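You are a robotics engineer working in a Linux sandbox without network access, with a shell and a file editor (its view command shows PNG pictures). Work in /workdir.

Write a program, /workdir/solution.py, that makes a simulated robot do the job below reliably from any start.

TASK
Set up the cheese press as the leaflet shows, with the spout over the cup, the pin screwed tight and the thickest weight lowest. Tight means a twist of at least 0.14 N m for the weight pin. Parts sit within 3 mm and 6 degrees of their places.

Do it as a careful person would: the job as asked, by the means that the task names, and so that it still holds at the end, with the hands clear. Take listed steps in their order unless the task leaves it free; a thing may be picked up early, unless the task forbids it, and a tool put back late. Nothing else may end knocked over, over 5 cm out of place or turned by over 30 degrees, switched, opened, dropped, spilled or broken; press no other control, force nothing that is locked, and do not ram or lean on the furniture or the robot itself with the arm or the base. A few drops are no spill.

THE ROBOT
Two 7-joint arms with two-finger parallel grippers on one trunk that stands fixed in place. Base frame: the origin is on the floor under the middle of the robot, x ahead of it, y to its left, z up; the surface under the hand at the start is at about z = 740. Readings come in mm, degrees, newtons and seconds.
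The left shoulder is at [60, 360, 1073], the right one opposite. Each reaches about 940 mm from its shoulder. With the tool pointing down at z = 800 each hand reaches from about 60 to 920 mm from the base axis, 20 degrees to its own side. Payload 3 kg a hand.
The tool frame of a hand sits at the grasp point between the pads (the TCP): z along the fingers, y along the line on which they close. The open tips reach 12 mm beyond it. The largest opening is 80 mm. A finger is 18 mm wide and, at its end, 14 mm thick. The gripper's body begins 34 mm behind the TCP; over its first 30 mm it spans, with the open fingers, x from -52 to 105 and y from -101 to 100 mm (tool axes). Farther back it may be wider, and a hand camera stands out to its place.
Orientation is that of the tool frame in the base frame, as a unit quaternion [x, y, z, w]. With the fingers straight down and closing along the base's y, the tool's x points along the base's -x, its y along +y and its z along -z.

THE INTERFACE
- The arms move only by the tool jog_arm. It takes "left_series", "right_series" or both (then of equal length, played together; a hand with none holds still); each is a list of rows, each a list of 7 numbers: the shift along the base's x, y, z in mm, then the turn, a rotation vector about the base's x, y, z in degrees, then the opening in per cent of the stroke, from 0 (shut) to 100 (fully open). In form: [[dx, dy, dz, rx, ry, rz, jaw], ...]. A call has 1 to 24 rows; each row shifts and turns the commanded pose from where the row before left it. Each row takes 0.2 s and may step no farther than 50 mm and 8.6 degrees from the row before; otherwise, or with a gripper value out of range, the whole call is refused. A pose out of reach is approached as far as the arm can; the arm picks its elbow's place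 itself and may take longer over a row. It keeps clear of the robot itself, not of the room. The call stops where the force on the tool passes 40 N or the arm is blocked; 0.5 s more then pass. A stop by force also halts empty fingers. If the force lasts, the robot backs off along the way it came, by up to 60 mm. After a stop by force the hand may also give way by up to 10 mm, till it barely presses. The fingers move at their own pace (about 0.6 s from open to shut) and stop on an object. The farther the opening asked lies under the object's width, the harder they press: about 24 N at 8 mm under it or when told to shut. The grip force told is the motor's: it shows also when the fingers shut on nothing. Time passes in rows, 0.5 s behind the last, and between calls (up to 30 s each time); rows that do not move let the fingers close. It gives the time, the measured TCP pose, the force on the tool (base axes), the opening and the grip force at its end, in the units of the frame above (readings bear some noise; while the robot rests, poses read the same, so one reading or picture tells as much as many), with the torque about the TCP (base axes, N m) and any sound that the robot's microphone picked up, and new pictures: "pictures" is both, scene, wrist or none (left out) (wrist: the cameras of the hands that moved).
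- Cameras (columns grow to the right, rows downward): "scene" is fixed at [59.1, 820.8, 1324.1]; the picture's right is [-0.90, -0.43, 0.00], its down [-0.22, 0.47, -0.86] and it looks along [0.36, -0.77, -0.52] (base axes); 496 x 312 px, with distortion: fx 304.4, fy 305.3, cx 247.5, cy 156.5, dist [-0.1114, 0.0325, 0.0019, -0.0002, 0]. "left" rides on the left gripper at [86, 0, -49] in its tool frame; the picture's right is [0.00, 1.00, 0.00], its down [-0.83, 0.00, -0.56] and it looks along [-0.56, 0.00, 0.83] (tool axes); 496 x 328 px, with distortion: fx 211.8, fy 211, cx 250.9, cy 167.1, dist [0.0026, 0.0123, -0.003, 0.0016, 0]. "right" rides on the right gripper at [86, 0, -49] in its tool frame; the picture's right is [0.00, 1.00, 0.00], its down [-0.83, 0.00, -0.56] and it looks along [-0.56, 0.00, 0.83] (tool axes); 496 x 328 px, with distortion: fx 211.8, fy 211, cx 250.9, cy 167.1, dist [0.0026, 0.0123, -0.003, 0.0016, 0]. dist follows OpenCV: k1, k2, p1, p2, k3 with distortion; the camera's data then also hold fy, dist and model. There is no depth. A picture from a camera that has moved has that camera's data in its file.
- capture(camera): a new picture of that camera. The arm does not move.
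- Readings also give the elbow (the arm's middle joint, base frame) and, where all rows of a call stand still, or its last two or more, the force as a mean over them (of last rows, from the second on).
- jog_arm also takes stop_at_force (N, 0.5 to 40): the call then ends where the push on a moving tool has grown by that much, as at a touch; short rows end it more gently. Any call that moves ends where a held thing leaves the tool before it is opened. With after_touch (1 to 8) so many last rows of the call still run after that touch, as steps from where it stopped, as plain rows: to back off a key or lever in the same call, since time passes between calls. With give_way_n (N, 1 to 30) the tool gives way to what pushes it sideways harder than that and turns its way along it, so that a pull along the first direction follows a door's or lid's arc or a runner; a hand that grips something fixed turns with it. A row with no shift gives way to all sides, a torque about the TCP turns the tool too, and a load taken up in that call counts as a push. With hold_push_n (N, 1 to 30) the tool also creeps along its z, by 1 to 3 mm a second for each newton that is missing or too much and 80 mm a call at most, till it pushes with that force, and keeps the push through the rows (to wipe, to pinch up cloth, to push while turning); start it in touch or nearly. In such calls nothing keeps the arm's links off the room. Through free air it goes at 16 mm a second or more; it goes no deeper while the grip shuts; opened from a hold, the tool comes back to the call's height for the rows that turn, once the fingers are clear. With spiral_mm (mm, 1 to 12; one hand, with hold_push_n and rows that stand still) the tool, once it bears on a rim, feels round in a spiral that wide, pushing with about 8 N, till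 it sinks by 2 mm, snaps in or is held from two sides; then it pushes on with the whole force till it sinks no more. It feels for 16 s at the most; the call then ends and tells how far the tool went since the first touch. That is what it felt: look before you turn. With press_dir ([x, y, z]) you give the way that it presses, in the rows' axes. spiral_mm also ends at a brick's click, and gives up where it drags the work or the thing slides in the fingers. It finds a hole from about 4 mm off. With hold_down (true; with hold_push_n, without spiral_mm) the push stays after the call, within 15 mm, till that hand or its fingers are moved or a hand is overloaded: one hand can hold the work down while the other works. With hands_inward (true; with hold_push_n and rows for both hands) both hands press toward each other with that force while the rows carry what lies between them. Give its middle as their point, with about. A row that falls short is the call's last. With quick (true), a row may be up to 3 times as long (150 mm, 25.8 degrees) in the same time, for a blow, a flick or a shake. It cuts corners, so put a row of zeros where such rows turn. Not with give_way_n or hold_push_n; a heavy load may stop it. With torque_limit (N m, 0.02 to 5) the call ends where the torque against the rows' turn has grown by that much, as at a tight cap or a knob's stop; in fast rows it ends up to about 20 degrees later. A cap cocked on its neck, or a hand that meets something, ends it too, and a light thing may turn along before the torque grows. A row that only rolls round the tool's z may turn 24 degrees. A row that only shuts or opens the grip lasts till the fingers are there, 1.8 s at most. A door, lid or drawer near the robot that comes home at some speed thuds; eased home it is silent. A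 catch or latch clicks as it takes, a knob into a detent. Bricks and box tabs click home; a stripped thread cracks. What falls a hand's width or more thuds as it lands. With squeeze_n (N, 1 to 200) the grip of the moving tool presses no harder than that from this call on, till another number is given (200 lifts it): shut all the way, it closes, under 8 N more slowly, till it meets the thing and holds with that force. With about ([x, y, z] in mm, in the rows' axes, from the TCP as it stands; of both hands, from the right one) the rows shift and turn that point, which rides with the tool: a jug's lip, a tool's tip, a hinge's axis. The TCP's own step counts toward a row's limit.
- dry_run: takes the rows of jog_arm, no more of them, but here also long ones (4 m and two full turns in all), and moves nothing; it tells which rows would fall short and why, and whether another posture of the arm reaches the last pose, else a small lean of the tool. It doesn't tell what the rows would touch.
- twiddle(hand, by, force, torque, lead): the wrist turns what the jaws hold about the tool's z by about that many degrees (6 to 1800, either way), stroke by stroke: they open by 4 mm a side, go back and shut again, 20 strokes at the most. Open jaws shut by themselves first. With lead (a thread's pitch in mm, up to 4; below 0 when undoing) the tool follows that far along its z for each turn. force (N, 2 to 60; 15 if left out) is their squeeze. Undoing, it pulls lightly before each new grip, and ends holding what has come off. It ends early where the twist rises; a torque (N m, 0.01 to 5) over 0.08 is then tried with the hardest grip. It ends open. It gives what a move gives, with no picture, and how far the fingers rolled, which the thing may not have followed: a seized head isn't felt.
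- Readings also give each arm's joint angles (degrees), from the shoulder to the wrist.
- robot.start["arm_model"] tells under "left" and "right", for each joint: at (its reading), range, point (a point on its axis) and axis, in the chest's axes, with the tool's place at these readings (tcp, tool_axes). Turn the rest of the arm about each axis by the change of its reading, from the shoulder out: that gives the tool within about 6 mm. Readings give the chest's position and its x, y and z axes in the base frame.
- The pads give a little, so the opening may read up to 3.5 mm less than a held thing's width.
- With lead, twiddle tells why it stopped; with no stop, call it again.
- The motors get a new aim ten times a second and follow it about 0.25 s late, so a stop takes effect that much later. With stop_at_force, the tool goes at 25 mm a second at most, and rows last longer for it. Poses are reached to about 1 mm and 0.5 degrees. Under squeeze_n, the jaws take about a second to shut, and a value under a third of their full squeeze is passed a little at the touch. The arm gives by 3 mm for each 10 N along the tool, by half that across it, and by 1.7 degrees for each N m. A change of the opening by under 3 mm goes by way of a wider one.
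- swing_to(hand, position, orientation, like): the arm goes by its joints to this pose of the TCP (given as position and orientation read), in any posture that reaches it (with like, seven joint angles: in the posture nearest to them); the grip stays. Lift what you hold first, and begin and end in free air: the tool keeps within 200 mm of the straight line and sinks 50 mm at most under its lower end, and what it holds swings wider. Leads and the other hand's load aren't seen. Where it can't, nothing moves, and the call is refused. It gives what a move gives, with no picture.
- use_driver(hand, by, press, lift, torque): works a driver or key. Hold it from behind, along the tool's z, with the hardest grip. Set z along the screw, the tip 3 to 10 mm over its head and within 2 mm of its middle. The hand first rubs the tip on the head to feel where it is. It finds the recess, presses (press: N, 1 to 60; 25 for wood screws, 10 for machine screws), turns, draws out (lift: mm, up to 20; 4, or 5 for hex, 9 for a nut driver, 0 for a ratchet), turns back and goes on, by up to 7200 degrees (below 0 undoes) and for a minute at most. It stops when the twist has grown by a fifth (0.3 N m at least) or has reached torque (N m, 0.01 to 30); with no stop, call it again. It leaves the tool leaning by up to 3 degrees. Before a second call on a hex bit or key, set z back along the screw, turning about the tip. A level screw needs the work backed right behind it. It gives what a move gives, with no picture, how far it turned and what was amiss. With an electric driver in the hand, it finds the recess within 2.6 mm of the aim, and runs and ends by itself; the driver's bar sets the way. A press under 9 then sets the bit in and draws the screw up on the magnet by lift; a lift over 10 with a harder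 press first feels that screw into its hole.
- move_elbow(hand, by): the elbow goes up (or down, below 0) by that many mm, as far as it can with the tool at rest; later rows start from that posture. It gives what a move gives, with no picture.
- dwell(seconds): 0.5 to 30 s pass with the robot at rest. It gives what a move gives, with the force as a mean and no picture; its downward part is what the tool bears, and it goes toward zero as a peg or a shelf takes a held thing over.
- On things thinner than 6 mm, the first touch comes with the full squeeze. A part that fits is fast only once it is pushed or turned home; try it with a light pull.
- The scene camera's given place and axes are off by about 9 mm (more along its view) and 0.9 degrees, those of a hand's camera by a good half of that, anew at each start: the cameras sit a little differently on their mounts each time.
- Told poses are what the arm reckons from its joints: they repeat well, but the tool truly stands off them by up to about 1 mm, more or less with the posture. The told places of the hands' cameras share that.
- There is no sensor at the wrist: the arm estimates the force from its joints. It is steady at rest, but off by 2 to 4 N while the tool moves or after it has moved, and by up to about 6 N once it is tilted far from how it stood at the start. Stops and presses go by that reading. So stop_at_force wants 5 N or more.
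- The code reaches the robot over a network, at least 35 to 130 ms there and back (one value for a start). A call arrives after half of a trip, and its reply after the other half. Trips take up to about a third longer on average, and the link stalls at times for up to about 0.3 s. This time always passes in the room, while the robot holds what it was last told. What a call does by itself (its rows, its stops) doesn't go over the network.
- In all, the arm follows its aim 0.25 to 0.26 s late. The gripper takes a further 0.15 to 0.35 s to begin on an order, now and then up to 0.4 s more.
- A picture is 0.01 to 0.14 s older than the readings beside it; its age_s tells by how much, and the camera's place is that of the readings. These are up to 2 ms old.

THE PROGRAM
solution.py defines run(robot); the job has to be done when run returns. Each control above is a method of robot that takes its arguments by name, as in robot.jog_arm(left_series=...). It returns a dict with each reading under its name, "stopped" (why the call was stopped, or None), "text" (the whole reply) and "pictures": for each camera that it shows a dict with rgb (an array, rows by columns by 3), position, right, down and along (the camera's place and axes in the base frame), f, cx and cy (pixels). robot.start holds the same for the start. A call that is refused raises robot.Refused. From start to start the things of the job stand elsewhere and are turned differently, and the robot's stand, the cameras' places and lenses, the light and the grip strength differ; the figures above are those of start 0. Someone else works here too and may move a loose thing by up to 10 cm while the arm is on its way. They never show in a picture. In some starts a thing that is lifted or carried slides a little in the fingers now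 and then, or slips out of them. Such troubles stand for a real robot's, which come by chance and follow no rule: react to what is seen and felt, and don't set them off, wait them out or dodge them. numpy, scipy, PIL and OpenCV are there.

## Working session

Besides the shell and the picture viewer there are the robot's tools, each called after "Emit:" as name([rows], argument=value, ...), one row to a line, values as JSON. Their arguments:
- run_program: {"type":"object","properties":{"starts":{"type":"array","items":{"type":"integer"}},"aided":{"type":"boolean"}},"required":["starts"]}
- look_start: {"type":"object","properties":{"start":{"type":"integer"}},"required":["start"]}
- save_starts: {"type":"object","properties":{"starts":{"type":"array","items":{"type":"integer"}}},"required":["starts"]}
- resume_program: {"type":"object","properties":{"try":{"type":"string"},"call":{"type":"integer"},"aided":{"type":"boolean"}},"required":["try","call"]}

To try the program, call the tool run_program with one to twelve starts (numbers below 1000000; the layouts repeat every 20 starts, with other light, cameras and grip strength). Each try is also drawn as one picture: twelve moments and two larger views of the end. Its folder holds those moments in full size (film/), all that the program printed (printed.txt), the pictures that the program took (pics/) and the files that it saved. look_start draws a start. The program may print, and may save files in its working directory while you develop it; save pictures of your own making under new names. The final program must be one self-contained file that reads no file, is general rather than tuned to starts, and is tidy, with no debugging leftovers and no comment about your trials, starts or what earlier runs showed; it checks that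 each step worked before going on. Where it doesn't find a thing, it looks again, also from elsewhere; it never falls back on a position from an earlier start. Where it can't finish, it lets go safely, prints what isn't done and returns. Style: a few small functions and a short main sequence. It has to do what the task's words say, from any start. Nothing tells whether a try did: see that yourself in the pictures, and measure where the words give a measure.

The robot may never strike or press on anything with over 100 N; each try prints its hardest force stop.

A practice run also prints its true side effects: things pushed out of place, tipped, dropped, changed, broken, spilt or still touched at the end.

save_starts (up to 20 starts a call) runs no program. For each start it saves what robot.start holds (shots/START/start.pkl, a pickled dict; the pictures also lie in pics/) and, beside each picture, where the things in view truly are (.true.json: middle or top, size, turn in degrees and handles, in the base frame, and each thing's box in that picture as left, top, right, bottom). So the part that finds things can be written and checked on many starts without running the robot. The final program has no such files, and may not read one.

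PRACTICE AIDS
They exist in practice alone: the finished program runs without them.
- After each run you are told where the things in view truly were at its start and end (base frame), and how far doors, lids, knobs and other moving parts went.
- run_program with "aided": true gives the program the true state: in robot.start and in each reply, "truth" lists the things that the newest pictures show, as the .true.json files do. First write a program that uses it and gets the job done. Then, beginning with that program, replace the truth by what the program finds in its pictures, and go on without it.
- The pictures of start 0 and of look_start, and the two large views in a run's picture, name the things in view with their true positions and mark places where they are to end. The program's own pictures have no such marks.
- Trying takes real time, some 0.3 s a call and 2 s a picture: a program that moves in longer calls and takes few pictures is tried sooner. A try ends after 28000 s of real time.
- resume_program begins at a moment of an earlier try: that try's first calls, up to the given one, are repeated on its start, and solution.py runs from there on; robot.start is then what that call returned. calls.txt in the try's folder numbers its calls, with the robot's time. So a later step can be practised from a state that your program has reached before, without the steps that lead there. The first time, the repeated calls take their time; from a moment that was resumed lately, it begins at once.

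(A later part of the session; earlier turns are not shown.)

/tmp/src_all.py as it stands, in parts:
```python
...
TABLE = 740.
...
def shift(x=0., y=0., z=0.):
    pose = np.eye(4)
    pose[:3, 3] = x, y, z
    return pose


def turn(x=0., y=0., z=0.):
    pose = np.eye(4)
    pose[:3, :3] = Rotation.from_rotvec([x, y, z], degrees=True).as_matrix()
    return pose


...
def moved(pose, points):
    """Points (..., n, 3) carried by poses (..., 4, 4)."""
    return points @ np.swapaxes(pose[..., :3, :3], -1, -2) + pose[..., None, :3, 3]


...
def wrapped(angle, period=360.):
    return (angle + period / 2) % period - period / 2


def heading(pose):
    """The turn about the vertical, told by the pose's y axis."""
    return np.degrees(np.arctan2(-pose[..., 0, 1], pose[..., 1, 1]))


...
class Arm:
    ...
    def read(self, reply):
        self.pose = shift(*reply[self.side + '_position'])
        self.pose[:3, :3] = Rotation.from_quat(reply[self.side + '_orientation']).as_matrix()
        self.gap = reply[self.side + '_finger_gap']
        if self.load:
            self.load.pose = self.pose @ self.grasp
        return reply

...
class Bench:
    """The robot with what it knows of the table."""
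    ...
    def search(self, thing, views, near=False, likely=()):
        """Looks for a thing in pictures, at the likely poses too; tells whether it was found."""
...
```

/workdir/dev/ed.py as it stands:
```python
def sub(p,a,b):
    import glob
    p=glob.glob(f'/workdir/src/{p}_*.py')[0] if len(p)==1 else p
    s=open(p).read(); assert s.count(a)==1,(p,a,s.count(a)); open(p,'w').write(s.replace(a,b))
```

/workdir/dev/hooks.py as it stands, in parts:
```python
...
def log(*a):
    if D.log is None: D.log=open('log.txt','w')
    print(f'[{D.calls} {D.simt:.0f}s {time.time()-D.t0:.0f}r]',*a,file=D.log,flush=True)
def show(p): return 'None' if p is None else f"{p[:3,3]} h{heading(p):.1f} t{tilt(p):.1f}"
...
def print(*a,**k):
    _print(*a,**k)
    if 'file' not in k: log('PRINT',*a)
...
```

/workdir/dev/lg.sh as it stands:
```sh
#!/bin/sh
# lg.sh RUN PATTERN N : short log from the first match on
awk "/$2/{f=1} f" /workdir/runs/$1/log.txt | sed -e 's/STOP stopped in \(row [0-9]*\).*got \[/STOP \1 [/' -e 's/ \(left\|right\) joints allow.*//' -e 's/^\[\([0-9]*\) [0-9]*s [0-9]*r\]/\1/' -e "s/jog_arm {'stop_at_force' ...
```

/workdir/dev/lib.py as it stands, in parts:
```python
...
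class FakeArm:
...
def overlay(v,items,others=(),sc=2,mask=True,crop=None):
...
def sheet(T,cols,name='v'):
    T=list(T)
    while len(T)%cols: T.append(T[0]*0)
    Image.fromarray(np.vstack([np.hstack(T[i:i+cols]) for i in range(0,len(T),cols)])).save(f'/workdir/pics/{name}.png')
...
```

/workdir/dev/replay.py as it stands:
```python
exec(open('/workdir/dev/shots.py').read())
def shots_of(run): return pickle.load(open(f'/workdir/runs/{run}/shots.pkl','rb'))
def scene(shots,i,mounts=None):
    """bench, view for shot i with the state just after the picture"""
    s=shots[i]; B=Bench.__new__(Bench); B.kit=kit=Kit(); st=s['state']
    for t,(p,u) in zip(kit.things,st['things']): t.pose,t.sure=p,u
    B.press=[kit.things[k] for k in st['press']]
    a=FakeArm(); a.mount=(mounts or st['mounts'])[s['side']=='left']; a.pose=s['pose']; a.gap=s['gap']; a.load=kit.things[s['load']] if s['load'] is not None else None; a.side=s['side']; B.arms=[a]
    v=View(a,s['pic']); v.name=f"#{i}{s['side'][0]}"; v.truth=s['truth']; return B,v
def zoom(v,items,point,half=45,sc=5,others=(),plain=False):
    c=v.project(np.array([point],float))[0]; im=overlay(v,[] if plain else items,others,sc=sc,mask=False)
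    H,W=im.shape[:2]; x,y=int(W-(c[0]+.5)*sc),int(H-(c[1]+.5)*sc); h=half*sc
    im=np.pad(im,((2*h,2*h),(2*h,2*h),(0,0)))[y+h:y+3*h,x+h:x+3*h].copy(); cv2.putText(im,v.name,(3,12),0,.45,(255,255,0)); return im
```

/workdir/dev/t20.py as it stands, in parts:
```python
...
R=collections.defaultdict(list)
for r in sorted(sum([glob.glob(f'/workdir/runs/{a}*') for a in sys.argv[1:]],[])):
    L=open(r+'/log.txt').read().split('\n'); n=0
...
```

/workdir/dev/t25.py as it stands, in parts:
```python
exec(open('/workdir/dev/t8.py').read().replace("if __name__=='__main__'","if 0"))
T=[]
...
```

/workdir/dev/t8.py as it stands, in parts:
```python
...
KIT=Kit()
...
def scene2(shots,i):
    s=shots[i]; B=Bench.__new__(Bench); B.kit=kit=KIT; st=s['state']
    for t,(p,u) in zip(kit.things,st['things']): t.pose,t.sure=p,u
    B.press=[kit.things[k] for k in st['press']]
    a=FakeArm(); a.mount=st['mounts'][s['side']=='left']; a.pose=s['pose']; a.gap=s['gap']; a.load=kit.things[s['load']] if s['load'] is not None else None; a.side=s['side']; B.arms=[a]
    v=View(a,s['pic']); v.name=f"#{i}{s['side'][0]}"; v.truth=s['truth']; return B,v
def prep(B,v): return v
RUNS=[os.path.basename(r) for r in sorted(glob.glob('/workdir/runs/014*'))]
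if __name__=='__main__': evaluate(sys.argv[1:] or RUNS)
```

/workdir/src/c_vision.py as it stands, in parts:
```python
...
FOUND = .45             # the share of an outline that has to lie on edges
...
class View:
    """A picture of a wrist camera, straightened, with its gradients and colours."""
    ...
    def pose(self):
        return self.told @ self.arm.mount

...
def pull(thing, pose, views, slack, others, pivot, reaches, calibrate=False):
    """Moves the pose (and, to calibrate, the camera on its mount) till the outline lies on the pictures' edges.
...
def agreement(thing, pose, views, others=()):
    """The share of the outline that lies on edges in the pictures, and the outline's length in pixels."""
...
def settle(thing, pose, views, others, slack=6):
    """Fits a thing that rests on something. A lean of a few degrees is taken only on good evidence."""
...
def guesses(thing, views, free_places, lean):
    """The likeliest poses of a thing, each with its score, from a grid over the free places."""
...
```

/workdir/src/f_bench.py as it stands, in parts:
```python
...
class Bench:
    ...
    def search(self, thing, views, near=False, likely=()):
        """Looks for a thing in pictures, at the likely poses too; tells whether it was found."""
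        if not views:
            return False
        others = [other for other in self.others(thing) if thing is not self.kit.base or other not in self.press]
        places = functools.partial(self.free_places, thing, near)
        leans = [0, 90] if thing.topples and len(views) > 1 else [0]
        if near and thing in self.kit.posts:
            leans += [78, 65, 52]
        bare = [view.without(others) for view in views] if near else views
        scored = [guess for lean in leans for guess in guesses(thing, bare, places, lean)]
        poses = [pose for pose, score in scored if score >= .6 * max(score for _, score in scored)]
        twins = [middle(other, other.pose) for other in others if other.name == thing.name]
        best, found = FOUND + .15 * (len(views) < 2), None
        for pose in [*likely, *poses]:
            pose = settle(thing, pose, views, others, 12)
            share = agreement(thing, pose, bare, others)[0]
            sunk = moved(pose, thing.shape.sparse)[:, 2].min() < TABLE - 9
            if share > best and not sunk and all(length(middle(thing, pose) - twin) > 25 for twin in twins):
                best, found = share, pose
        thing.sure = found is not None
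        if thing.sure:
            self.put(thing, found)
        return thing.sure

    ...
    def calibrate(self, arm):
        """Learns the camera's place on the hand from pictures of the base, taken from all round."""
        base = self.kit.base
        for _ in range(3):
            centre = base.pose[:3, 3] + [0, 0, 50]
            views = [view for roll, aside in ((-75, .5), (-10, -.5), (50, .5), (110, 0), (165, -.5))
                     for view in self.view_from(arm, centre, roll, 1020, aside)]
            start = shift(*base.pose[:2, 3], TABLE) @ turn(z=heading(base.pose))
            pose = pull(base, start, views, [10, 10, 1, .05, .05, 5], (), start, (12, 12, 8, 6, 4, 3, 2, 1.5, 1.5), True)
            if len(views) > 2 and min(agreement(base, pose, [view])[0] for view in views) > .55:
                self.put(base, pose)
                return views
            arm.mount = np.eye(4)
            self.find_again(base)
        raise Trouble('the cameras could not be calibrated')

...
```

Emit:
run_program(starts=[60,61,62,63,64,65], aided=true)

```text
start 60: the program ran to its end; ended at 463 s after 240 calls; force stops 0; side effects: none; picture: runs/018_start60/film.png
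truly, at the start (base frame, mm): press base middle [487.0, -44.0, 767.0], turned -100.0 degrees; guide post middle [593.0, -231.0, 834.0], turned -92.0 degrees; guide post middle [591.0, -286.0, 834.0], turned -92.0 degrees; guide post middle [589.0, -341.0, 834.0], turned -92.0 degrees; guide post middle [586.0, -396.0, 834.0], turned -92.0 degrees; drip tray middle [347.0, 186.0, 758.0], turned -90.0 degrees; filled cheese mould middle [317.0, 414.0, 788.0], turned 135.0 degrees; mould follower middle [347.0, -318.0, 765.0], turned -14.0 degrees; pusher block middle [491.0, -384.0, 768.0], turned 163.0 degrees; press plate middle [527.0, 264.0, 780.0], turned -80.0 degrees; thick weight middle [489.0, -264.0, 763.0], turned -51.0 degrees; medium weight middle [293.0, -30.0, 749.0], turned 95.0 degrees; thin weight middle [298.0, -526.0, 751.0], turned 175.0 degrees; whey cup middle [466.0, -531.0, 765.0], turned -159.0 degrees; weight pin middle [399.0, -420.0, 777.0], turned 113.0 degrees; parts board middle [463.0, -346.0, 754.0], turned -92.0 degrees
truly, at the end (base frame, mm): press base middle [487.0, -44.0, 767.0], turned -100.0 degrees; guide post middle [579.0, 15.0, 854.0], turned -93.0 degrees; guide post middle [552.0, -132.0, 854.0], turned -102.0 degrees; guide post middle [491.0, 31.0, 854.0], turned -92.0 degrees; guide post middle [463.0, -116.0, 854.0], turned -58.0 degrees; drip tray middle [347.0, 186.0, 758.0], turned -90.0 degrees; filled cheese mould middle [317.0, 414.0, 788.0], turned 135.0 degrees; mould follower middle [347.0, -318.0, 765.0], turned -14.0 degrees; pusher block middle [491.0, -384.0, 768.0], turned 163.0 degrees; press plate middle [527.0, 264.0, 780.0], turned -80.0 degrees; thick weight middle [489.0, -264.0, 763.0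], turned -51.0 degrees; medium weight middle [293.0, -30.0, 749.0], turned 95.0 degrees; thin weight middle [298.0, -526.0, 751.0], turned 175.0 degrees; whey cup middle [419.0, -31.0, 765.0], turned -79.0 degrees; weight pin middle [399.0, -420.0, 777.0], turned 113.0 degrees; parts board middle [463.0, -346.0, 754.0], turned -92.0 degrees
post: it slipped out of the fingers
post: it slipped out of the fingers
post: it slipped out of the fingers
The press is set up.

start 61: the program ran to its end; ended at 611 s after 287 calls; force stops 0; side effects: none; picture: runs/018_start61/film.png
truly, at the start (base frame, mm): press base middle [573.0, -31.0, 767.0], turned -88.0 degrees; guide post middle [668.0, -196.0, 834.0], turned -91.0 degrees; guide post middle [666.0, -251.0, 834.0], turned -91.0 degrees; guide post middle [665.0, -306.0, 834.0], turned -91.0 degrees; guide post middle [664.0, -361.0, 834.0], turned -91.0 degrees; drip tray middle [467.0, 154.0, 758.0], turned 86.0 degrees; filled cheese mould middle [524.0, 410.0, 788.0], turned -156.0 degrees; mould follower middle [557.0, -208.0, 765.0], turned -91.0 degrees; pusher block middle [532.0, -452.0, 768.0], turned -67.0 degrees; press plate middle [647.0, 206.0, 780.0], turned -92.0 degrees; thick weight middle [467.0, -299.0, 763.0], turned -17.0 degrees; medium weight middle [402.0, -126.0, 754.0], turned -104.0 degrees; thin weight middle [373.0, -314.0, 754.0], turned 79.0 degrees; whey cup middle [441.0, -442.0, 769.0], turned -54.0 degrees; weight pin middle [701.0, -521.0, 752.0], turned -177.0 degrees; parts board middle [559.0, 254.0, 748.0], turned -92.0 degrees
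truly, at the end (base frame, mm): press base middle [573.0, -31.0, 767.0], turned -88.0 degrees; guide post middle [564.0, -106.0, 854.0], turned -103.0 degrees; guide post middle [560.0, 44.0, 854.0], turned -89.0 degrees; guide post middle [650.0, 46.0, 854.0], turned -65.0 degrees; guide post middle [654.0, -103.0, 854.0], turned -21.0 degrees; drip tray middle [467.0, 154.0, 758.0], turned 86.0 degrees; filled cheese mould middle [524.0, 410.0, 788.0], turned -156.0 degrees; mould follower middle [557.0, -208.0, 765.0], turned -91.0 degrees; pusher block middle [532.0, -452.0, 768.0], turned -67.0 degrees; press plate middle [647.0, 206.0, 780.0], turned -92.0 degrees; thick weight middle [467.0, -299.0, 763.0], turned -17.0 degrees; medium weight middle [402.0, -126.0, 754.0], turned -104.0 degrees; thin weight middle [373.0, -314.0, 754.0], turned 79.0 degrees; whey cup middle [710.0, -27.0, 761.0], turned -37.0 degrees; weight pin middle [701.0, -521.0, 752.0], turned -177.0 degrees
post: it slipped out of the fingers
post: it slipped out of the fingers
post: it slipped out of the fingers
post: it slipped out of the fingers
The press is set up.

start 62: the program ran to its end; ended at 457 s after 240 calls; force stops 0; side effects: none; picture: runs/018_start62/film.png
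truly, at the start (base frame, mm): press base middle [587.0, 77.0, 767.0], turned -87.0 degrees; guide post middle [665.0, -93.0, 834.0], turned -90.0 degrees; guide post middle [665.0, -148.0, 834.0], turned -90.0 degrees; guide post middle [665.0, -203.0, 834.0], turned -90.0 degrees; guide post middle [664.0, -258.0, 834.0], turned -90.0 degrees; drip tray middle [435.0, 293.0, 758.0], turned 8.0 degrees; filled cheese mould middle [413.0, 531.0, 788.0], turned 26.0 degrees; mould follower middle [528.0, -162.0, 765.0], turned -81.0 degrees; pusher block middle [393.0, -342.0, 768.0], turned 164.0 degrees; press plate middle [647.0, 430.0, 777.0], turned 147.0 degrees; thick weight middle [644.0, -456.0, 755.0], turned -137.0 degrees; medium weight middle [481.0, -363.0, 757.0], turned 156.0 degrees; thin weight middle [601.0, -304.0, 754.0], turned -73.0 degrees; whey cup middle [799.0, -237.0, 761.0], turned 167.0 degrees; weight pin middle [617.0, -218.0, 777.0], turned -93.0 degrees; parts board middle [540.0, -213.0, 754.0], turned -90.0 degrees
truly, at the end (base frame, mm): press base middle [587.0, 77.0, 767.0], turned -87.0 degrees; guide post middle [581.0, 2.0, 854.0], turned -88.0 degrees; guide post middle [663.0, 156.0, 854.0], turned -93.0 degrees; guide post middle [671.0, 7.0, 854.0], turned -83.0 degrees; guide post middle [573.0, 152.0, 854.0], turned -57.0 degrees; drip tray middle [435.0, 293.0, 758.0], turned 8.0 degrees; filled cheese mould middle [413.0, 531.0, 788.0], turned 26.0 degrees; mould follower middle [528.0, -162.0, 765.0], turned -81.0 degrees; pusher block middle [393.0, -342.0, 768.0], turned 164.0 degrees; press plate middle [647.0, 430.0, 777.0], turned 147.0 degrees; thick weight middle [644.0, -456.0, 755.0], turned -137.0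 degrees; medium weight middle [481.0, -363.0, 757.0], turned 156.0 degrees; thin weight middle [601.0, -304.0, 754.0], turned -73.0 degrees; whey cup middle [518.0, 73.0, 765.0], turned 141.0 degrees; weight pin middle [617.0, -218.0, 777.0], turned -93.0 degrees; parts board middle [550.0, 370.0, 748.0], turned -92.0 degrees
post: it slipped out of the fingers
post: it slipped out of the fingers
post: it slipped out of the fingers
The press is set up.

start 63: the program ran to its end; ended at 81 s after 44 calls; force stops 0; side effects: none; picture: runs/018_start63/film.png
truly, at the start (base frame, mm): press base middle [668.0, -32.0, 767.0], turned -90.0 degrees; guide post middle [767.0, -202.0, 834.0], turned -90.0 degrees; guide post middle [767.0, -257.0, 834.0], turned -90.0 degrees; guide post middle [767.0, -312.0, 834.0], turned -90.0 degrees; guide post middle [767.0, -367.0, 834.0], turned -90.0 degrees; drip tray middle [520.0, 180.0, 758.0], turned 132.0 degrees; filled cheese mould middle [494.0, 385.0, 788.0], turned 121.0 degrees; mould follower middle [678.0, -239.0, 765.0], turned 6.0 degrees; pusher block middle [594.0, -502.0, 765.0], turned 179.0 degrees; press plate middle [729.0, 203.0, 780.0], turned -94.0 degrees; thick weight middle [657.0, -344.0, 763.0], turned -12.0 degrees; medium weight middle [483.0, -158.0, 756.0], turned -108.0 degrees; thin weight middle [470.0, -384.0, 754.0], turned 83.0 degrees; whey cup middle [458.0, -291.0, 766.0], turned -83.0 degrees; weight pin middle [910.0, -439.0, 769.0], turned -142.0 degrees; parts board middle [642.0, -322.0, 754.0], turned -90.0 degrees
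truly, at the end (base frame, mm): press base middle [668.0, -32.0, 767.0], turned -90.0 degrees; guide post middle [767.0, -202.0, 834.0], turned -90.0 degrees; guide post middle [767.0, -257.0, 834.0], turned -90.0 degrees; guide post middle [767.0, -312.0, 834.0], turned -90.0 degrees; guide post middle [767.0, -367.0, 834.0], turned -90.0 degrees; drip tray middle [520.0, 180.0, 758.0], turned 132.0 degrees; filled cheese mould middle [494.0, 385.0, 788.0], turned 121.0 degrees; mould follower middle [678.0, -239.0, 765.0], turned 6.0 degrees; pusher block middle [594.0, -502.0, 765.0], turned 179.0 degrees; press plate middle [729.0, 203.0, 780.0], turned -94.0 degrees; thick weight middle [657.0, -344.0, 763.0], turned -12.0 degrees; medium weight middle [483.0, -158.0, 756.0], turned -108.0 degrees; thin weight middle [470.0, -384.0, 754.0], turned 83.0 degrees; whey cup middle [458.0, -291.0, 766.0], turned -83.0 degrees; weight pin middle [910.0, -439.0, 769.0], turned -142.0 degrees
Stopped: the base was not found. Not done: cup, post, post, post, post

start 64: the program ran to its end; ended at 455 s after 235 calls; force stops 0; side effects: none; picture: runs/018_start64/film.png
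truly, at the start (base frame, mm): press base middle [644.0, 55.0, 767.0], turned -90.0 degrees; guide post middle [767.0, -102.0, 834.0], turned -90.0 degrees; guide post middle [767.0, -157.0, 834.0], turned -90.0 degrees; guide post middle [767.0, -212.0, 834.0], turned -90.0 degrees; guide post middle [767.0, -267.0, 834.0], turned -90.0 degrees; drip tray middle [559.0, 328.0, 758.0], turned 66.0 degrees; filled cheese mould middle [561.0, 503.0, 788.0], turned 80.0 degrees; mould follower middle [657.0, -117.0, 765.0], turned -90.0 degrees; pusher block middle [724.0, -323.0, 768.0], turned -32.0 degrees; press plate middle [755.0, 285.0, 780.0], turned 83.0 degrees; thick weight middle [567.0, -358.0, 763.0], turned 148.0 degrees; medium weight middle [555.0, -225.0, 757.0], turned 31.0 degrees; thin weight middle [474.0, -309.0, 754.0], turned -174.0 degrees; whey cup middle [810.0, -440.0, 761.0], turned -20.0 degrees; weight pin middle [693.0, -434.0, 769.0], turned -27.0 degrees; parts board middle [630.0, 371.0, 748.0], turned -92.0 degrees
truly, at the end (base frame, mm): press base middle [644.0, 55.0, 767.0], turned -90.0 degrees; guide post middle [723.0, 130.0, 854.0], turned -94.0 degrees; guide post middle [634.0, -20.0, 854.0], turned -74.0 degrees; guide post middle [633.0, 130.0, 854.0], turned -94.0 degrees; guide post middle [724.0, -20.0, 854.0], turned -96.0 degrees; drip tray middle [559.0, 328.0, 758.0], turned 66.0 degrees; filled cheese mould middle [561.0, 503.0, 788.0], turned 80.0 degrees; mould follower middle [657.0, -117.0, 765.0], turned -90.0 degrees; pusher block middle [724.0, -323.0, 768.0], turned -32.0 degrees; press plate middle [755.0, 285.0, 780.0], turned 83.0 degrees; thick weight middle [567.0, -358.0, 763.0], turned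 148.0 degrees; medium weight middle [555.0, -225.0, 757.0], turned 31.0 degrees; thin weight middle [474.0, -309.0, 754.0], turned -174.0 degrees; whey cup middle [574.0, 53.0, 765.0], turned -9.0 degrees; weight pin middle [693.0, -434.0, 769.0], turned -27.0 degrees
post: it slipped out of the fingers
post: it slipped out of the fingers
post: it slipped out of the fingers
The press is set up.

start 65: the program ran to its end; ended at 433 s after 238 calls; force stops 0; side effects: none; picture: runs/018_start65/film.png
truly, at the start (base frame, mm): press base middle [631.0, -122.0, 767.0], turned -87.0 degrees; guide post middle [706.0, -295.0, 834.0], turned -90.0 degrees; guide post middle [706.0, -350.0, 834.0], turned -90.0 degrees; guide post middle [706.0, -405.0, 834.0], turned -90.0 degrees; guide post middle [706.0, -460.0, 834.0], turned -90.0 degrees; drip tray middle [500.0, 100.0, 758.0], turned -88.0 degrees; filled cheese mould middle [569.0, 310.0, 788.0], turned 14.0 degrees; mould follower middle [607.0, -363.0, 765.0], turned 93.0 degrees; pusher block middle [843.0, -410.0, 760.0], turned -133.0 degrees; press plate middle [666.0, 145.0, 780.0], turned -88.0 degrees; thick weight middle [496.0, -404.0, 763.0], turned -132.0 degrees; medium weight middle [467.0, -165.0, 749.0], turned -41.0 degrees; thin weight middle [554.0, -649.0, 746.0], turned -39.0 degrees; whey cup middle [613.0, -508.0, 769.0], turned -108.0 degrees; weight pin middle [822.0, -545.0, 769.0], turned -159.0 degrees; parts board middle [581.0, -415.0, 754.0], turned -90.0 degrees
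truly, at the end (base frame, mm): press base middle [631.0, -122.0, 767.0], turned -87.0 degrees; guide post middle [706.0, -43.0, 854.0], turned -101.0 degrees; guide post middle [625.0, -197.0, 854.0], turned -77.0 degrees; guide post middle [616.0, -48.0, 854.0], turned -22.0 degrees; guide post middle [715.0, -193.0, 854.0], turned -36.0 degrees; drip tray middle [500.0, 100.0, 758.0], turned -88.0 degrees; filled cheese mould middle [569.0, 310.0, 788.0], turned 14.0 degrees; mould follower middle [607.0, -363.0, 765.0], turned 93.0 degrees; pusher block middle [843.0, -410.0, 760.0], turned -133.0 degrees; press plate middle [666.0, 145.0, 780.0], turned -88.0 degrees; thick weight middle [496.0, -404.0, 763.0], turned -132.0 degrees; medium weight middle [467.0, -165.0, 749.0], turned -41.0 degrees; thin weight middle [554.0, -649.0, 746.0], turned -39.0 degrees; whey cup middle [562.0, -127.0, 765.0], turned -84.0 degrees; weight pin middle [822.0, -545.0, 769.0], turned -159.0 degrees; parts board middle [581.0, -415.0, 754.0], turned -90.0 degrees
post: it slipped out of the fingers
post: it slipped out of the fingers
post: it slipped out of the fingers
The press is set up.
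```

```bash
cd /workdir; sh dev/lg.sh 018_start61 search 40; echo ------; sh dev/lg.sh 018_start63 search 30; grep -n "search base\|calibrated" runs/018_start6[0245]/log.txt | cut -c1-200
```

```text
20   search base 8 True [611.2 -36.5 731.7] h-178.6 t0.1 0.56 6428 err=[72.4 -4.6 -8.3] tilt 0 yaw 179.4
30 calibrated right 5 [  2.6  -1.1 -11. ] [-0.19, 0.37, -0.11] [607.  -30.9 738.2] h-178.4 t0.0
41 calibrated left 4 [ 0.1  3.4 10.9] [-0.25, 0.25, -0.05] [607.  -30.9 740.1] h-178.5 t0.0
41   search leaflet 13 True [ 776.3 -124.7  740.1] h-6.3 t0.0 0.66 3675 
41   search board 13 True [558.4 252.5 740. ] h-1.8 t0.0 0.83 5118 err=[ 18.4 565.5 -10. ] tilt 0 yaw -0.8
41   search board 13 True [ 539.8 -314.3  740. ] h-1.2 t0.0 0.76 5954 err=[ -0.2  -1.3 -10. ] tilt 0 yaw -0.2
41   search plate 13 True [647.2 205.  756.1] h178.3 t0.1 0.87 5557 err=[ 0.2 -1.  -0.9] tilt 0 yaw 0.3
41   search mould 13 True [524.9 408.2 745.8] h-0.0 t0.1 0.81 1395 err=[ 0.9 -1.7 -2.2] tilt 0
41   search tray 13 True [449.8 154.2 747.5] h176.6 t0.1 0.77 6084 err=[ 0.8 -0.8 -1. ] tilt 0 yaw 0.6
41   search follower 13 True [ 557.2 -209.3  748. ] h0.0 t0.0 0.92 2525 err=[ 0.2 -1.4  0. ] tilt 0
41   search thick weight 13 True [ 467.1 -299.   748.7] h-0.0 t0.0 0.93 1311 err=[ 0.  -0.   0.7] tilt 0
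41   search medium weight 13 True [ 401.9 -128.1  745. ] h-0.0 t9.5 0.89 1575 err=[-0.1 -0.7 -0.1] tilt 10
41   search thin weight 13 True [ 372.7 -313.9  748.8] h-0.0 t0.0 0.92 1302 err=[-0.3  0.1  0.8] tilt 0
41   search post 13 True [ 666.7 -196.6  748. ] h-0.0 t0.0 0.79 1416 err=[-1.3 -0.6 -0. ] tilt 0
41   search post 13 True [ 666.  -251.4  748. ] h0.0 t0.1 0.81 1316 err=[-0.  -0.6 -0. ] tilt 0
41   search post 13 True [ 663.5 -360.7  748. ] h-0.0 t0.3 0.77 918 err=[-0.1 -0.  -0. ] tilt 0
41   search post 13 True [ 664.7 -305.8  748. ] h-0.0 t0.3 0.74 1008 err=[ 0.  -0.1 -0. ] tilt 0
41   search pusher 13 True [ 531.8 -453.   748. ] h-0.0 t0.0 0.74 1205 err=[-0.2 -1.   0. ] tilt 0
41   search cup 13 True [ 441.  -443.3  747.6] h-0.0 t0.0 0.80 1171 err=[-0.  -1.3 -0.4] tilt 0
41   search pin 13 True [ 699.5 -493.2  752.6] h92.4 t90.3 0.84 549 err=[-0.2 -1.2  0.4] tilt 90
41 STEP cup (robot calls took 115r)
41  plan cup direct right pitch 0
46   #17 confirm cup True [ 442.3 -442.6  746.6] h-0.0 t0.0 d [ 1.3  0.7 -1.1] 0.91 338 err=[ 1.3 -0.6 -1.4] tilt 0
51   #18 confirm cup True [ 441.8 -443.   745.9] h-0.0 t0.0 d [-0.6 -0.4 -0.7] 0.70 448 err=[ 0.8 -1.  -2.1] tilt 0
54   #19 confirm cup True [ 440.9 -442.9  746.8] h-0.0 t0.1 d [-0.9  0.1  1. ] 0.84 635 err=[-0.1 -0.9 -1.2] tilt 0
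58   took cup 51.0
61   #20 inhand cup d [0.3 0.2 0.8] [-0. -1.  0.] 0.89 554 err=[-0.1 -1.2 -1.3] tilt 0
61   #20 confirm base True [606.7 -31.1 738. ] h-178.3 t0.1 d [-0.2 -0.2 -2.1] 0.70 2013 err=[68.   1.  -2.1] tilt 0 yaw 179.7
65   #21 inhand cup d [-0.3  0.2 -0.7] [0.  0.3 0. ] 0.85 555 err=[ 0.4 -0.8 -1.4] tilt 1
65   #21 confirm base True [606.9 -31.  738. ] h-178.1 t0.2 d [0.2 0.1 0.1] 0.63 2830 err=[68.2  1.  -2. ] tilt 0 yaw 179.9
68   #22 inhand cup d [ 0.3 -0.1 -0.1] [-0.  0.  0.] 0.62 555 err=[ 0.5 -1.  -1.2] tilt 1
68   #22 confirm base True [606.9 -31.1 738.1] h-178.0 t0.4 d [-0.1 -0.1  0.1] 0.52 2270 err=[68.2  0.9 -2. ] tilt 0 yaw 180.0
71   inserted True off [ 0.  -0.1 -1.5] F [1.0, -0.5, -0.2]
75   #23 confirm cup True [710.3 -28.  737.3] h16.8 t0.0 d [ 0.  -0.2 -2.5] 0.85 462 err=[ 0.3 -1.  -2.7] tilt 0
75   #23 confirm base True [606.7 -31.1 737.9] h-178.0 t0.5 d [-0.1 -0.  -0.1] 0.74 2516 err=[68.1  0.9 -2.2] tilt 0 yaw 180.0
75  placed cup [-0.2  0.4 -3.8] h-165.1 t0.5 True
75 STEP post (robot calls took 236r)
75  plan post direct right pitch 0
78   #24 confirm post True [ 666.6 -197.1  748. ] h0.0 t0.1 d [-0.2 -0.5 -0. ] 0.82 184 err=[-1.5 -1.2 -0. ] tilt 0
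81   #25 confirm post True [ 666.4 -197.2  748. ] h0.0 t0.1 d [-0.1 -0.1 -0. ] 0.87 263 err=[-1.7 -1.3 -0. ] tilt 0
------
22   search base 8 False None  
40   search base 8 False None  
40 PRINT Stopped: the base was not found. Not done: cup, post, post, post, post
44 END (robot calls took 114r)
runs/018_start60/log.txt:1:[22 38s 62r]   search base 8 True [516.9 -55.1 732.8] h-10.4 t0.1 0.70 8650 err=[-3.8 -5.  -7.2] tilt 0 yaw -0.4
runs/018_start60/log.txt:2:[32 57s 93r] calibrated right 5 [ 4.4  2.9 -7.8] [0.09, -0.06, 0.3] [520.8 -50.1 739.9] h-10.4 t0.0
runs/018_start60/log.txt:3:[46 86s 135r] calibrated left 5 [ 1.   2.8 -2.7] [-0.19, 0.38, 0.12] [519.9 -50.6 739.9] h-10.4 t0.0
runs/018_start62/log.txt:1:[22 38s 62r]   search base 8 True [623.1  78.9 734.1] h2.8 t0.0 0.72 7653 err=[ 1.9  0.2 -5.9] tilt 0 yaw -0.2
runs/018_start62/log.txt:2:[32 59s 94r] calibrated right 5 [-2.4 -0.1 -2. ] [-0.35, 0.28, 0.45] [622.5  79.  738.8] h3.0 t0.0
runs/018_start62/log.txt:3:[46 89s 137r] calibrated left 5 [-4.4  2.5 -4.6] [0.04, 0.4, -0.03] [623.4  79.1 740.5] h3.1 t0.0
runs/018_start64/log.txt:1:[20 33s 52r]   search base 8 True [683.9  54.7 736.5] h0.9 t2.1 0.58 6933 err=[ 4.7 -1.  -4.8] tilt 0 yaw 0.9
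runs/018_start64/log.txt:2:[28 50s 76r] calibrated right 4 [ 3.4 -4.4 -9.1] [-0.75, 0.36, -0.02] [678.7  54.7 739.9] h0.2 t0.0
runs/018_start64/log.txt:3:[39 72s 109r] calibrated left 4 [-2.2 -3.7  4. ] [-0.27, -0.35, 0.46] [676.7  55.4 740.1] h0.3 t0.0
runs/018_start65/log.txt:1:[22 36s 60r]   search base 8 True [ 663.3 -117.9  747.9] h4.1 t0.1 0.72 7439 err=[-1.9  1.7  7.8] tilt 0 yaw 1.1
runs/018_start65/log.txt:2:[32 55s 91r] calibrated right 5 [-0.6 -1.3 10.3] [-0.1, -0.09, 0.44] [ 666.2 -119.5  739.7] h3.4 t0.0
runs/018_start65/log.txt:3:[43 77s 124r] calibrated left 4 [ 3.5 -0.7  4.5] [0.25, -0.23, 0.24] [ 664.6 -121.1  739.5] h3.2 t0.0
```

```bash
cd /workdir && cat > dev/t26.py <<'EOF'
exec(open('/workdir/dev/t8.py').read().replace("if __name__=='__main__'","if 0"))
def views_for(S,idx,zero=True):
    arms={k:FakeArm() for k in('left','right')}; vs=[]
    for i in idx:
        s=S[i]; a=arms[s['side']]; a.pose=s['pose']; a.gap=s['gap']; a.load=None; a.side=s['side']
        v=View(a,s['pic']); v.name=f"#{i}{s['side'][0]}"; v.truth=s['truth']; vs.append(v)
    B=Bench.__new__(Bench); B.kit=kit=KIT; B.arms=list(arms.values()); B.press=[kit.base]
    for t in kit.things: t.pose,t.sure=None,False
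    return B,vs
def true_base(S):
    c=[x for s in S for x in s['truth'] or [] if x['name']=='press base'][0]
    return shift(*c['centre'][:2],740)@turn(z=c['yaw']+90)@shift(34.5)
if __name__=='__main__':
  T=[]
  for run in sys.argv[1:]:
    S=shots_of(run); B,vs=views_for(S,range(8)); t=KIT.base; tb=true_base(S); print(run,show(tb))
    for p,s in guesses(t,vs,functools.partial(B.free_places,t,False),0):
        q=settle(t,p,vs,[],12); print(show(p),'%.2f'%s,'->',show(q),'%.2f %d'%agreement(t,q,vs))
    q=settle(t,tb,vs,[],12); print('truth ->',show(q),'%.2f %d'%agreement(t,q,vs))
    T+=[overlay(v,[(t,tb)],sc=1) for v in vs]
  sheet(T,4)
EOF
export OMP_NUM_THREADS=1; python3 dev/t26.py 018_start61 018_start63
```

```text
018_start61 [607.48 -29.8  740.  ] h2.0 t0.0
[610. -40. 740.] h-0.0 t0.0 0.26 -> [612.22 -35.66 730.39] h1.4 t0.1 0.63 7559
[610. -40. 740.] h-173.7 t0.0 0.24 -> [611.16 -36.46 731.69] h-178.6 t0.1 0.56 6428
[610. -40. 740.] h153.9 t0.0 0.18 -> [609.31 -37.4  732.62] h152.9 t1.2 0.39 6828
[610. -40. 740.] h-68.4 t0.0 0.16 -> [608.82 -37.26 732.33] h-69.4 t0.0 0.37 7494
[630. -20. 740.] h178.2 t0.0 0.15 -> [636.37 -21.77 739.76] h179.3 t8.9 0.24 6151
truth -> [611.06 -36.8  733.06] h1.2 t1.3 0.64 7573
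018_start63 [702.5 -32.  740. ] h-0.0 t0.0
[710. -20. 740.] h178.2 t0.0 0.26 -> [702.99 -18.65 734.37] h179.8 t2.9 0.47 5297
[710. -40. 740.] h-3.6 t0.0 0.24 -> [706.03 -33.28 728.95] h-1.6 t2.1 0.68 6615
[690. -40. 740.] h178.2 t0.0 0.18 -> [705.9  -29.24 724.33] h179.9 t0.0 0.65 5535
[690. -20. 740.] h-0.0 t0.0 0.17 -> [706.15 -23.13 729.67] h2.5 t3.3 0.64 6623
[730. -40. 740.] h170.1 t0.0 0.15 -> [728.76 -39.34 738.85] h170.9 t0.0 0.23 5417
truth -> [706.45 -30.53 726.32] h-0.1 t1.4 0.74 6663
```

View /workdir/pics/v.png

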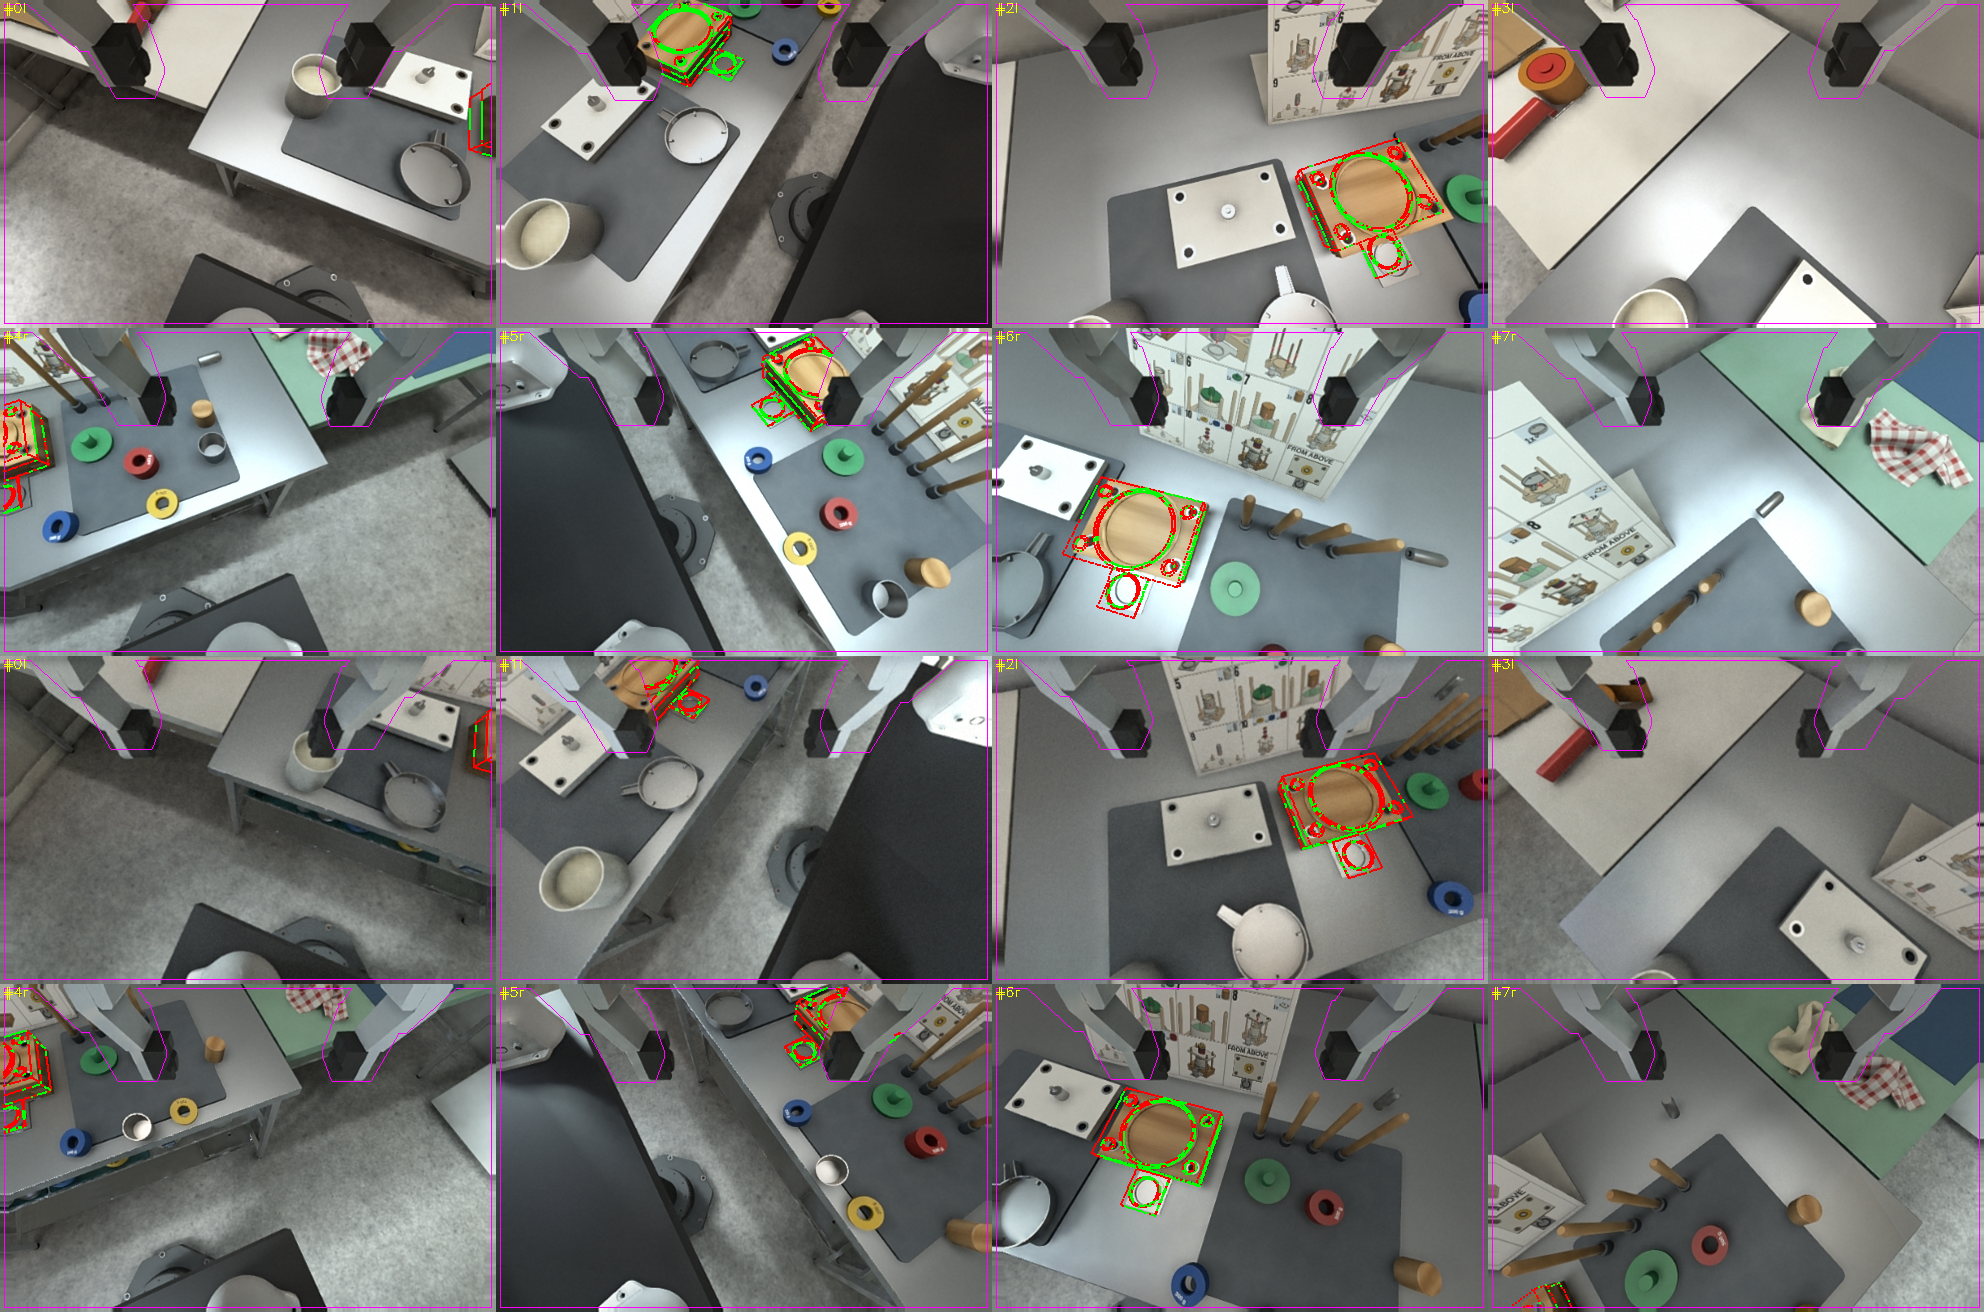

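```bash
cd /workdir && cat > /tmp/e1.py <<'EOF'
exec(open('/workdir/dev/ed.py').read())
sub('f',"            sunk = moved(pose, thing.shape.sparse)[:, 2].min() < TABLE - 9\n","            sunk = thing.pinch and moved(pose, thing.shape.sparse)[:, 2].min() < TABLE - 9\n")
sub('f','''            if len(views) > 2 and min(agreement(base, pose, [view])[0] for view in views) > .55:
''','''            pose = max(pose, pose @ turn(z=180), key=lambda way: agreement(base, way, views)[0])
            if len(views) > 2 and min(agreement(base, pose, [view])[0] for view in views) > .55:
''')
EOF
python3 /tmp/e1.py; cat > dev/t27.py <<'EOF'
exec(open('/workdir/dev/t26.py').read().replace("if __name__=='__main__'","if 0"))
# base search + calibration replay
for r in sorted(sum([glob.glob(f'/workdir/runs/{a}*') for a in sys.argv[1:]],[])):
    run=os.path.basename(r); S=shots_of(run); B,vs=views_for(S,range(8)); t=KIT.base; tb=true_base(S)
    ok=B.search(t,vs); out=f"{run} {ok} %.2f dyaw %.0f z %.0f"%(agreement(t,t.pose,vs)[0],wrapped(heading(t.pose)-heading(tb)),t.pose[2,3]) if ok else f'{run} NOT FOUND'
    if ok and 'calibrated' in open(r+'/log.txt').read():
      for side in('right','left'):
        idx=[i for i in range(8,min(19,len(S))) if S[i]['side']==side and abs(S[i]['pose'][2,3]-1020)<2][:5]
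        _,cv=views_for(S,idx); start=shift(*t.pose[:2,3],TABLE)@turn(z=heading(t.pose))
        p=pull(t,start,cv,[10,10,1,.05,.05,5],(),start,(12,12,8,6,4,3,2,1.5,1.5),True)
        out+=f" | {side} {len(idx)} %.2f flip %.2f min %.2f"%(agreement(t,p,cv)[0],agreement(t,p@turn(z=180),cv)[0],min(agreement(t,p,[v])[0] for v in cv))
    print(out,flush=True)
EOF
export OMP_NUM_THREADS=1; (python3 dev/t27.py 018 016 > /tmp/a.txt &  python3 dev/t27.py 017 015 > /tmp/b.txt; wait); cat /tmp/a.txt /tmp/b.txt
```

```text
Traceback (most recent call last):
  File "/workdir/dev/t27.py", line 1, in <module>
    exec(open('/workdir/dev/t26.py').read().replace("if __name__=='__main__'","if 0"))
    ~~~~^^^^^^^^^^^^^^^^^^^^^^^^^^^^^^^^^^^^^^^^^^^^^^^^^^^^^^^^^^^^^^^^^^^^^^^^^^^^^^
  File "<string>", line 1, in <module>
  File "<string>", line 33, in <module>
  File "<string>", line 5, in evaluate
  File "<string>", line 2, in shots_of
FileNotFoundError: [Errno 2] No such file or directory: '/workdir/runs/017/shots.pkl'
Traceback (most recent call last):
  File "/workdir/dev/t27.py", line 1, in <module>
    exec(open('/workdir/dev/t26.py').read().replace("if __name__=='__main__'","if 0"))
    ~~~~^^^^^^^^^^^^^^^^^^^^^^^^^^^^^^^^^^^^^^^^^^^^^^^^^^^^^^^^^^^^^^^^^^^^^^^^^^^^^^
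  File "<string>", line 1, in <module>
  File "<string>", line 33, in <module>
  File "<string>", line 5, in evaluate
  File "<string>", line 2, in shots_of
FileNotFoundError: [Errno 2] No such file or directory: '/workdir/runs/018/shots.pkl'
```

```bash
cd /workdir && for s in 60 61 62 64 65; do echo == $s; grep -E "DROP|search post 3|search post 8|plan post|placed post|PRINT|STOP" runs/018_start$s/log.txt | cut -c1-130 | sed -e 's/^\[\([0-9]*\) [0-9]*s [0-9]*r\]/\1/' | grep -v "plan post direct right pitch 0" | grep -v "placed post.*True" | grep -v PRINT; done
```

```text
== 60
74    jog_arm {'stop_at_force': 6} STOP stopped in row 8 (right hand): the force on the tool changed by as much as was
89 DROP post at [ 592.6 -230.7  790.3]
99   search post 3 True [ 592.3 -230.1  748. ] h0.0 t0.1 0.87 314 err=[-0.5  1.   0. ] tilt 0
118    jog_arm {'stop_at_force': 6} STOP stopped in row 7 (right hand): the force on the tool changed by as much as wa
132 DROP post at [ 590.1 -286.   837.6]
141   search post 3 True [ 589.7 -285.5  748. ] h0.0 t0.1 0.86 305 err=[-1.2  0.6  0. ] tilt 0
160    jog_arm {'stop_at_force': 6} STOP stopped in row 7 (right hand): the force on the tool changed by as much as wa
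174 DROP post at [ 587.8 -341.1  792.9]
184   search post 3 True [ 588.7 -340.8  748. ] h-0.0 t0.1 0.84 315 err=[-0.3  0.3  0. ] tilt 0
203    jog_arm {'stop_at_force': 6} STOP stopped in row 6 (right hand): the force on the tool changed by as much as w
226    jog_arm {'stop_at_force': 6} STOP stopped in row 7 (right hand): the force on the tool changed by as much as w
== 61
86 DROP post at [ 666.1 -197.4  804.7]
95   search post 3 True [ 666.8 -196.5  748. ] h-0.0 t0.1 0.84 317 err=[-1.1 -1.5 -0. ] tilt 0
114    jog_arm {'stop_at_force': 6} STOP stopped in row 7 (right hand): the force on the tool changed by as much as wa
128 DROP post at [ 665.2 -252.9  793.4]
138   search post 3 True [ 625.8 -100.3  795.6] h94.1 t90.1 0.58 456 err=[ 55.7  91.5 -58.6] tilt 0
151  plan post direct left pitch 42
164   search post 3 True [ 666.3 -250.4  748. ] h-0.0 t0.1 0.88 373 err=[ 0.3  0.4 -0. ] tilt 0
205    jog_arm {} STOP stopped in row 2 (right hand): the held thing left the tool; the commanded pose is now the mea
212   search post 3 True [ 663.9 -361.5  748. ] h0.0 t0.1 0.87 315 err=[-0.  -1.5 -0. ] tilt 0
222 DROP post at [ 662.4 -359.2  834.5]
231   search post 3 True [ 664.  -361.4  748. ] h-0.0 t0.1 0.85 305 err=[ 0.2 -1.4 -0. ] tilt 0
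== 62
75  plan post direct right pitch 10
86 DROP post at [ 663.  -149.   830.9]
95   search post 3 True [ 665.3 -148.2  747.9] h0.0 t0.2 0.82 317 err=[ 0.1 -0.3 -0.1] tilt 0
95  plan post direct right pitch 10
128 DROP post at [ 663.  -202.7  822.3]
137   search post 3 True [ 665.  -202.5  747.9] h0.0 t0.2 0.79 325 err=[-0.1  0.3 -0.1] tilt 0
174 DROP post at [ 662.7 -258.5  822.3]
183   search post 3 True [ 664.7 -258.   747.9] h0.0 t0.1 0.82 323 err=[-0.4 -0.1 -0.1] tilt 0
225    jog_arm {'stop_at_force': 6} STOP stopped in row 7 (right hand): the force on the tool changed by as much as w
== 64
67  plan post direct right pitch 10
78 DROP post at [ 766.8 -101.8  788.9]
88   search post 3 True [ 767.2 -102.6  748. ] h0.0 t0.1 0.76 323 err=[ 0.4 -0.5 -0. ] tilt 0
88  plan post direct right pitch 10
121 DROP post at [ 767.1 -267.7  804. ]
130   search post 3 True [ 766.5 -266.7  748. ] h0.0 t0.1 0.83 325 err=[-0.3 -0.7 -0. ] tilt 0
166 DROP post at [ 767.1 -211.1  819.6]
175   search post 3 True [ 766.9 -211.8  748. ] h0.0 t0.1 0.79 325 err=[ 0.  -0.8 -0. ] tilt 0
== 65
71    jog_arm {'stop_at_force': 6} STOP stopped in row 7 (right hand): the force on the tool changed by as much as was
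86 DROP post at [ 706.4 -295.1  815.1]
95   search post 3 True [ 706.3 -294.6  748. ] h-0.0 t0.0 0.83 340 err=[0.3 0.4 0. ] tilt 0
129 DROP post at [ 706.2 -459.5  836.1]
138   search post 3 True [ 706.5 -459.4  748. ] h0.0 t0.1 0.81 328 err=[0.5 0.7 0. ] tilt 0
172 DROP post at [ 705.6 -404.6  811.5]
182   search post 3 True [ 706.4 -404.4  748. ] h-0.0 t0.1 0.84 339 err=[0.3 0.7 0. ] tilt 0
224    jog_arm {'stop_at_force': 6} STOP stopped in row 7 (right hand): the force on the tool changed by as much as w
```

```bash
cd /workdir && sed -i "1s/.*/exec(open('\/workdir\/dev\/t26.py').read().split(\"\\\\nif __name__\")[0])/" dev/t27.py && head -2 dev/t27.py; export OMP_NUM_THREADS=1; (python3 dev/t27.py 018 016 > /tmp/a.txt &  python3 dev/t27.py 017 015 > /tmp/b.txt; wait); cat /tmp/a.txt /tmp/b.txt
```

```text
exec(open('/workdir/dev/t26.py').read().split("\nif __name__")[0])
# base search + calibration replayTraceback (most recent call last):
  File "/workdir/dev/t27.py", line 9, in <module>
    _,cv=views_for(S,idx); start=shift(*t.pose[:2,3],TABLE)@turn(z=heading(t.pose))
                                        ~~~~~~^^^^^^
TypeError: 'NoneType' object is not subscriptable
Traceback (most recent call last):
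  File "/workdir/dev/t27.py", line 9, in <module>
    _,cv=views_for(S,idx); start=shift(*t.pose[:2,3],TABLE)@turn(z=heading(t.pose))
                                        ~~~~~~^^^^^^
TypeError: 'NoneType' object is not subscriptable
```

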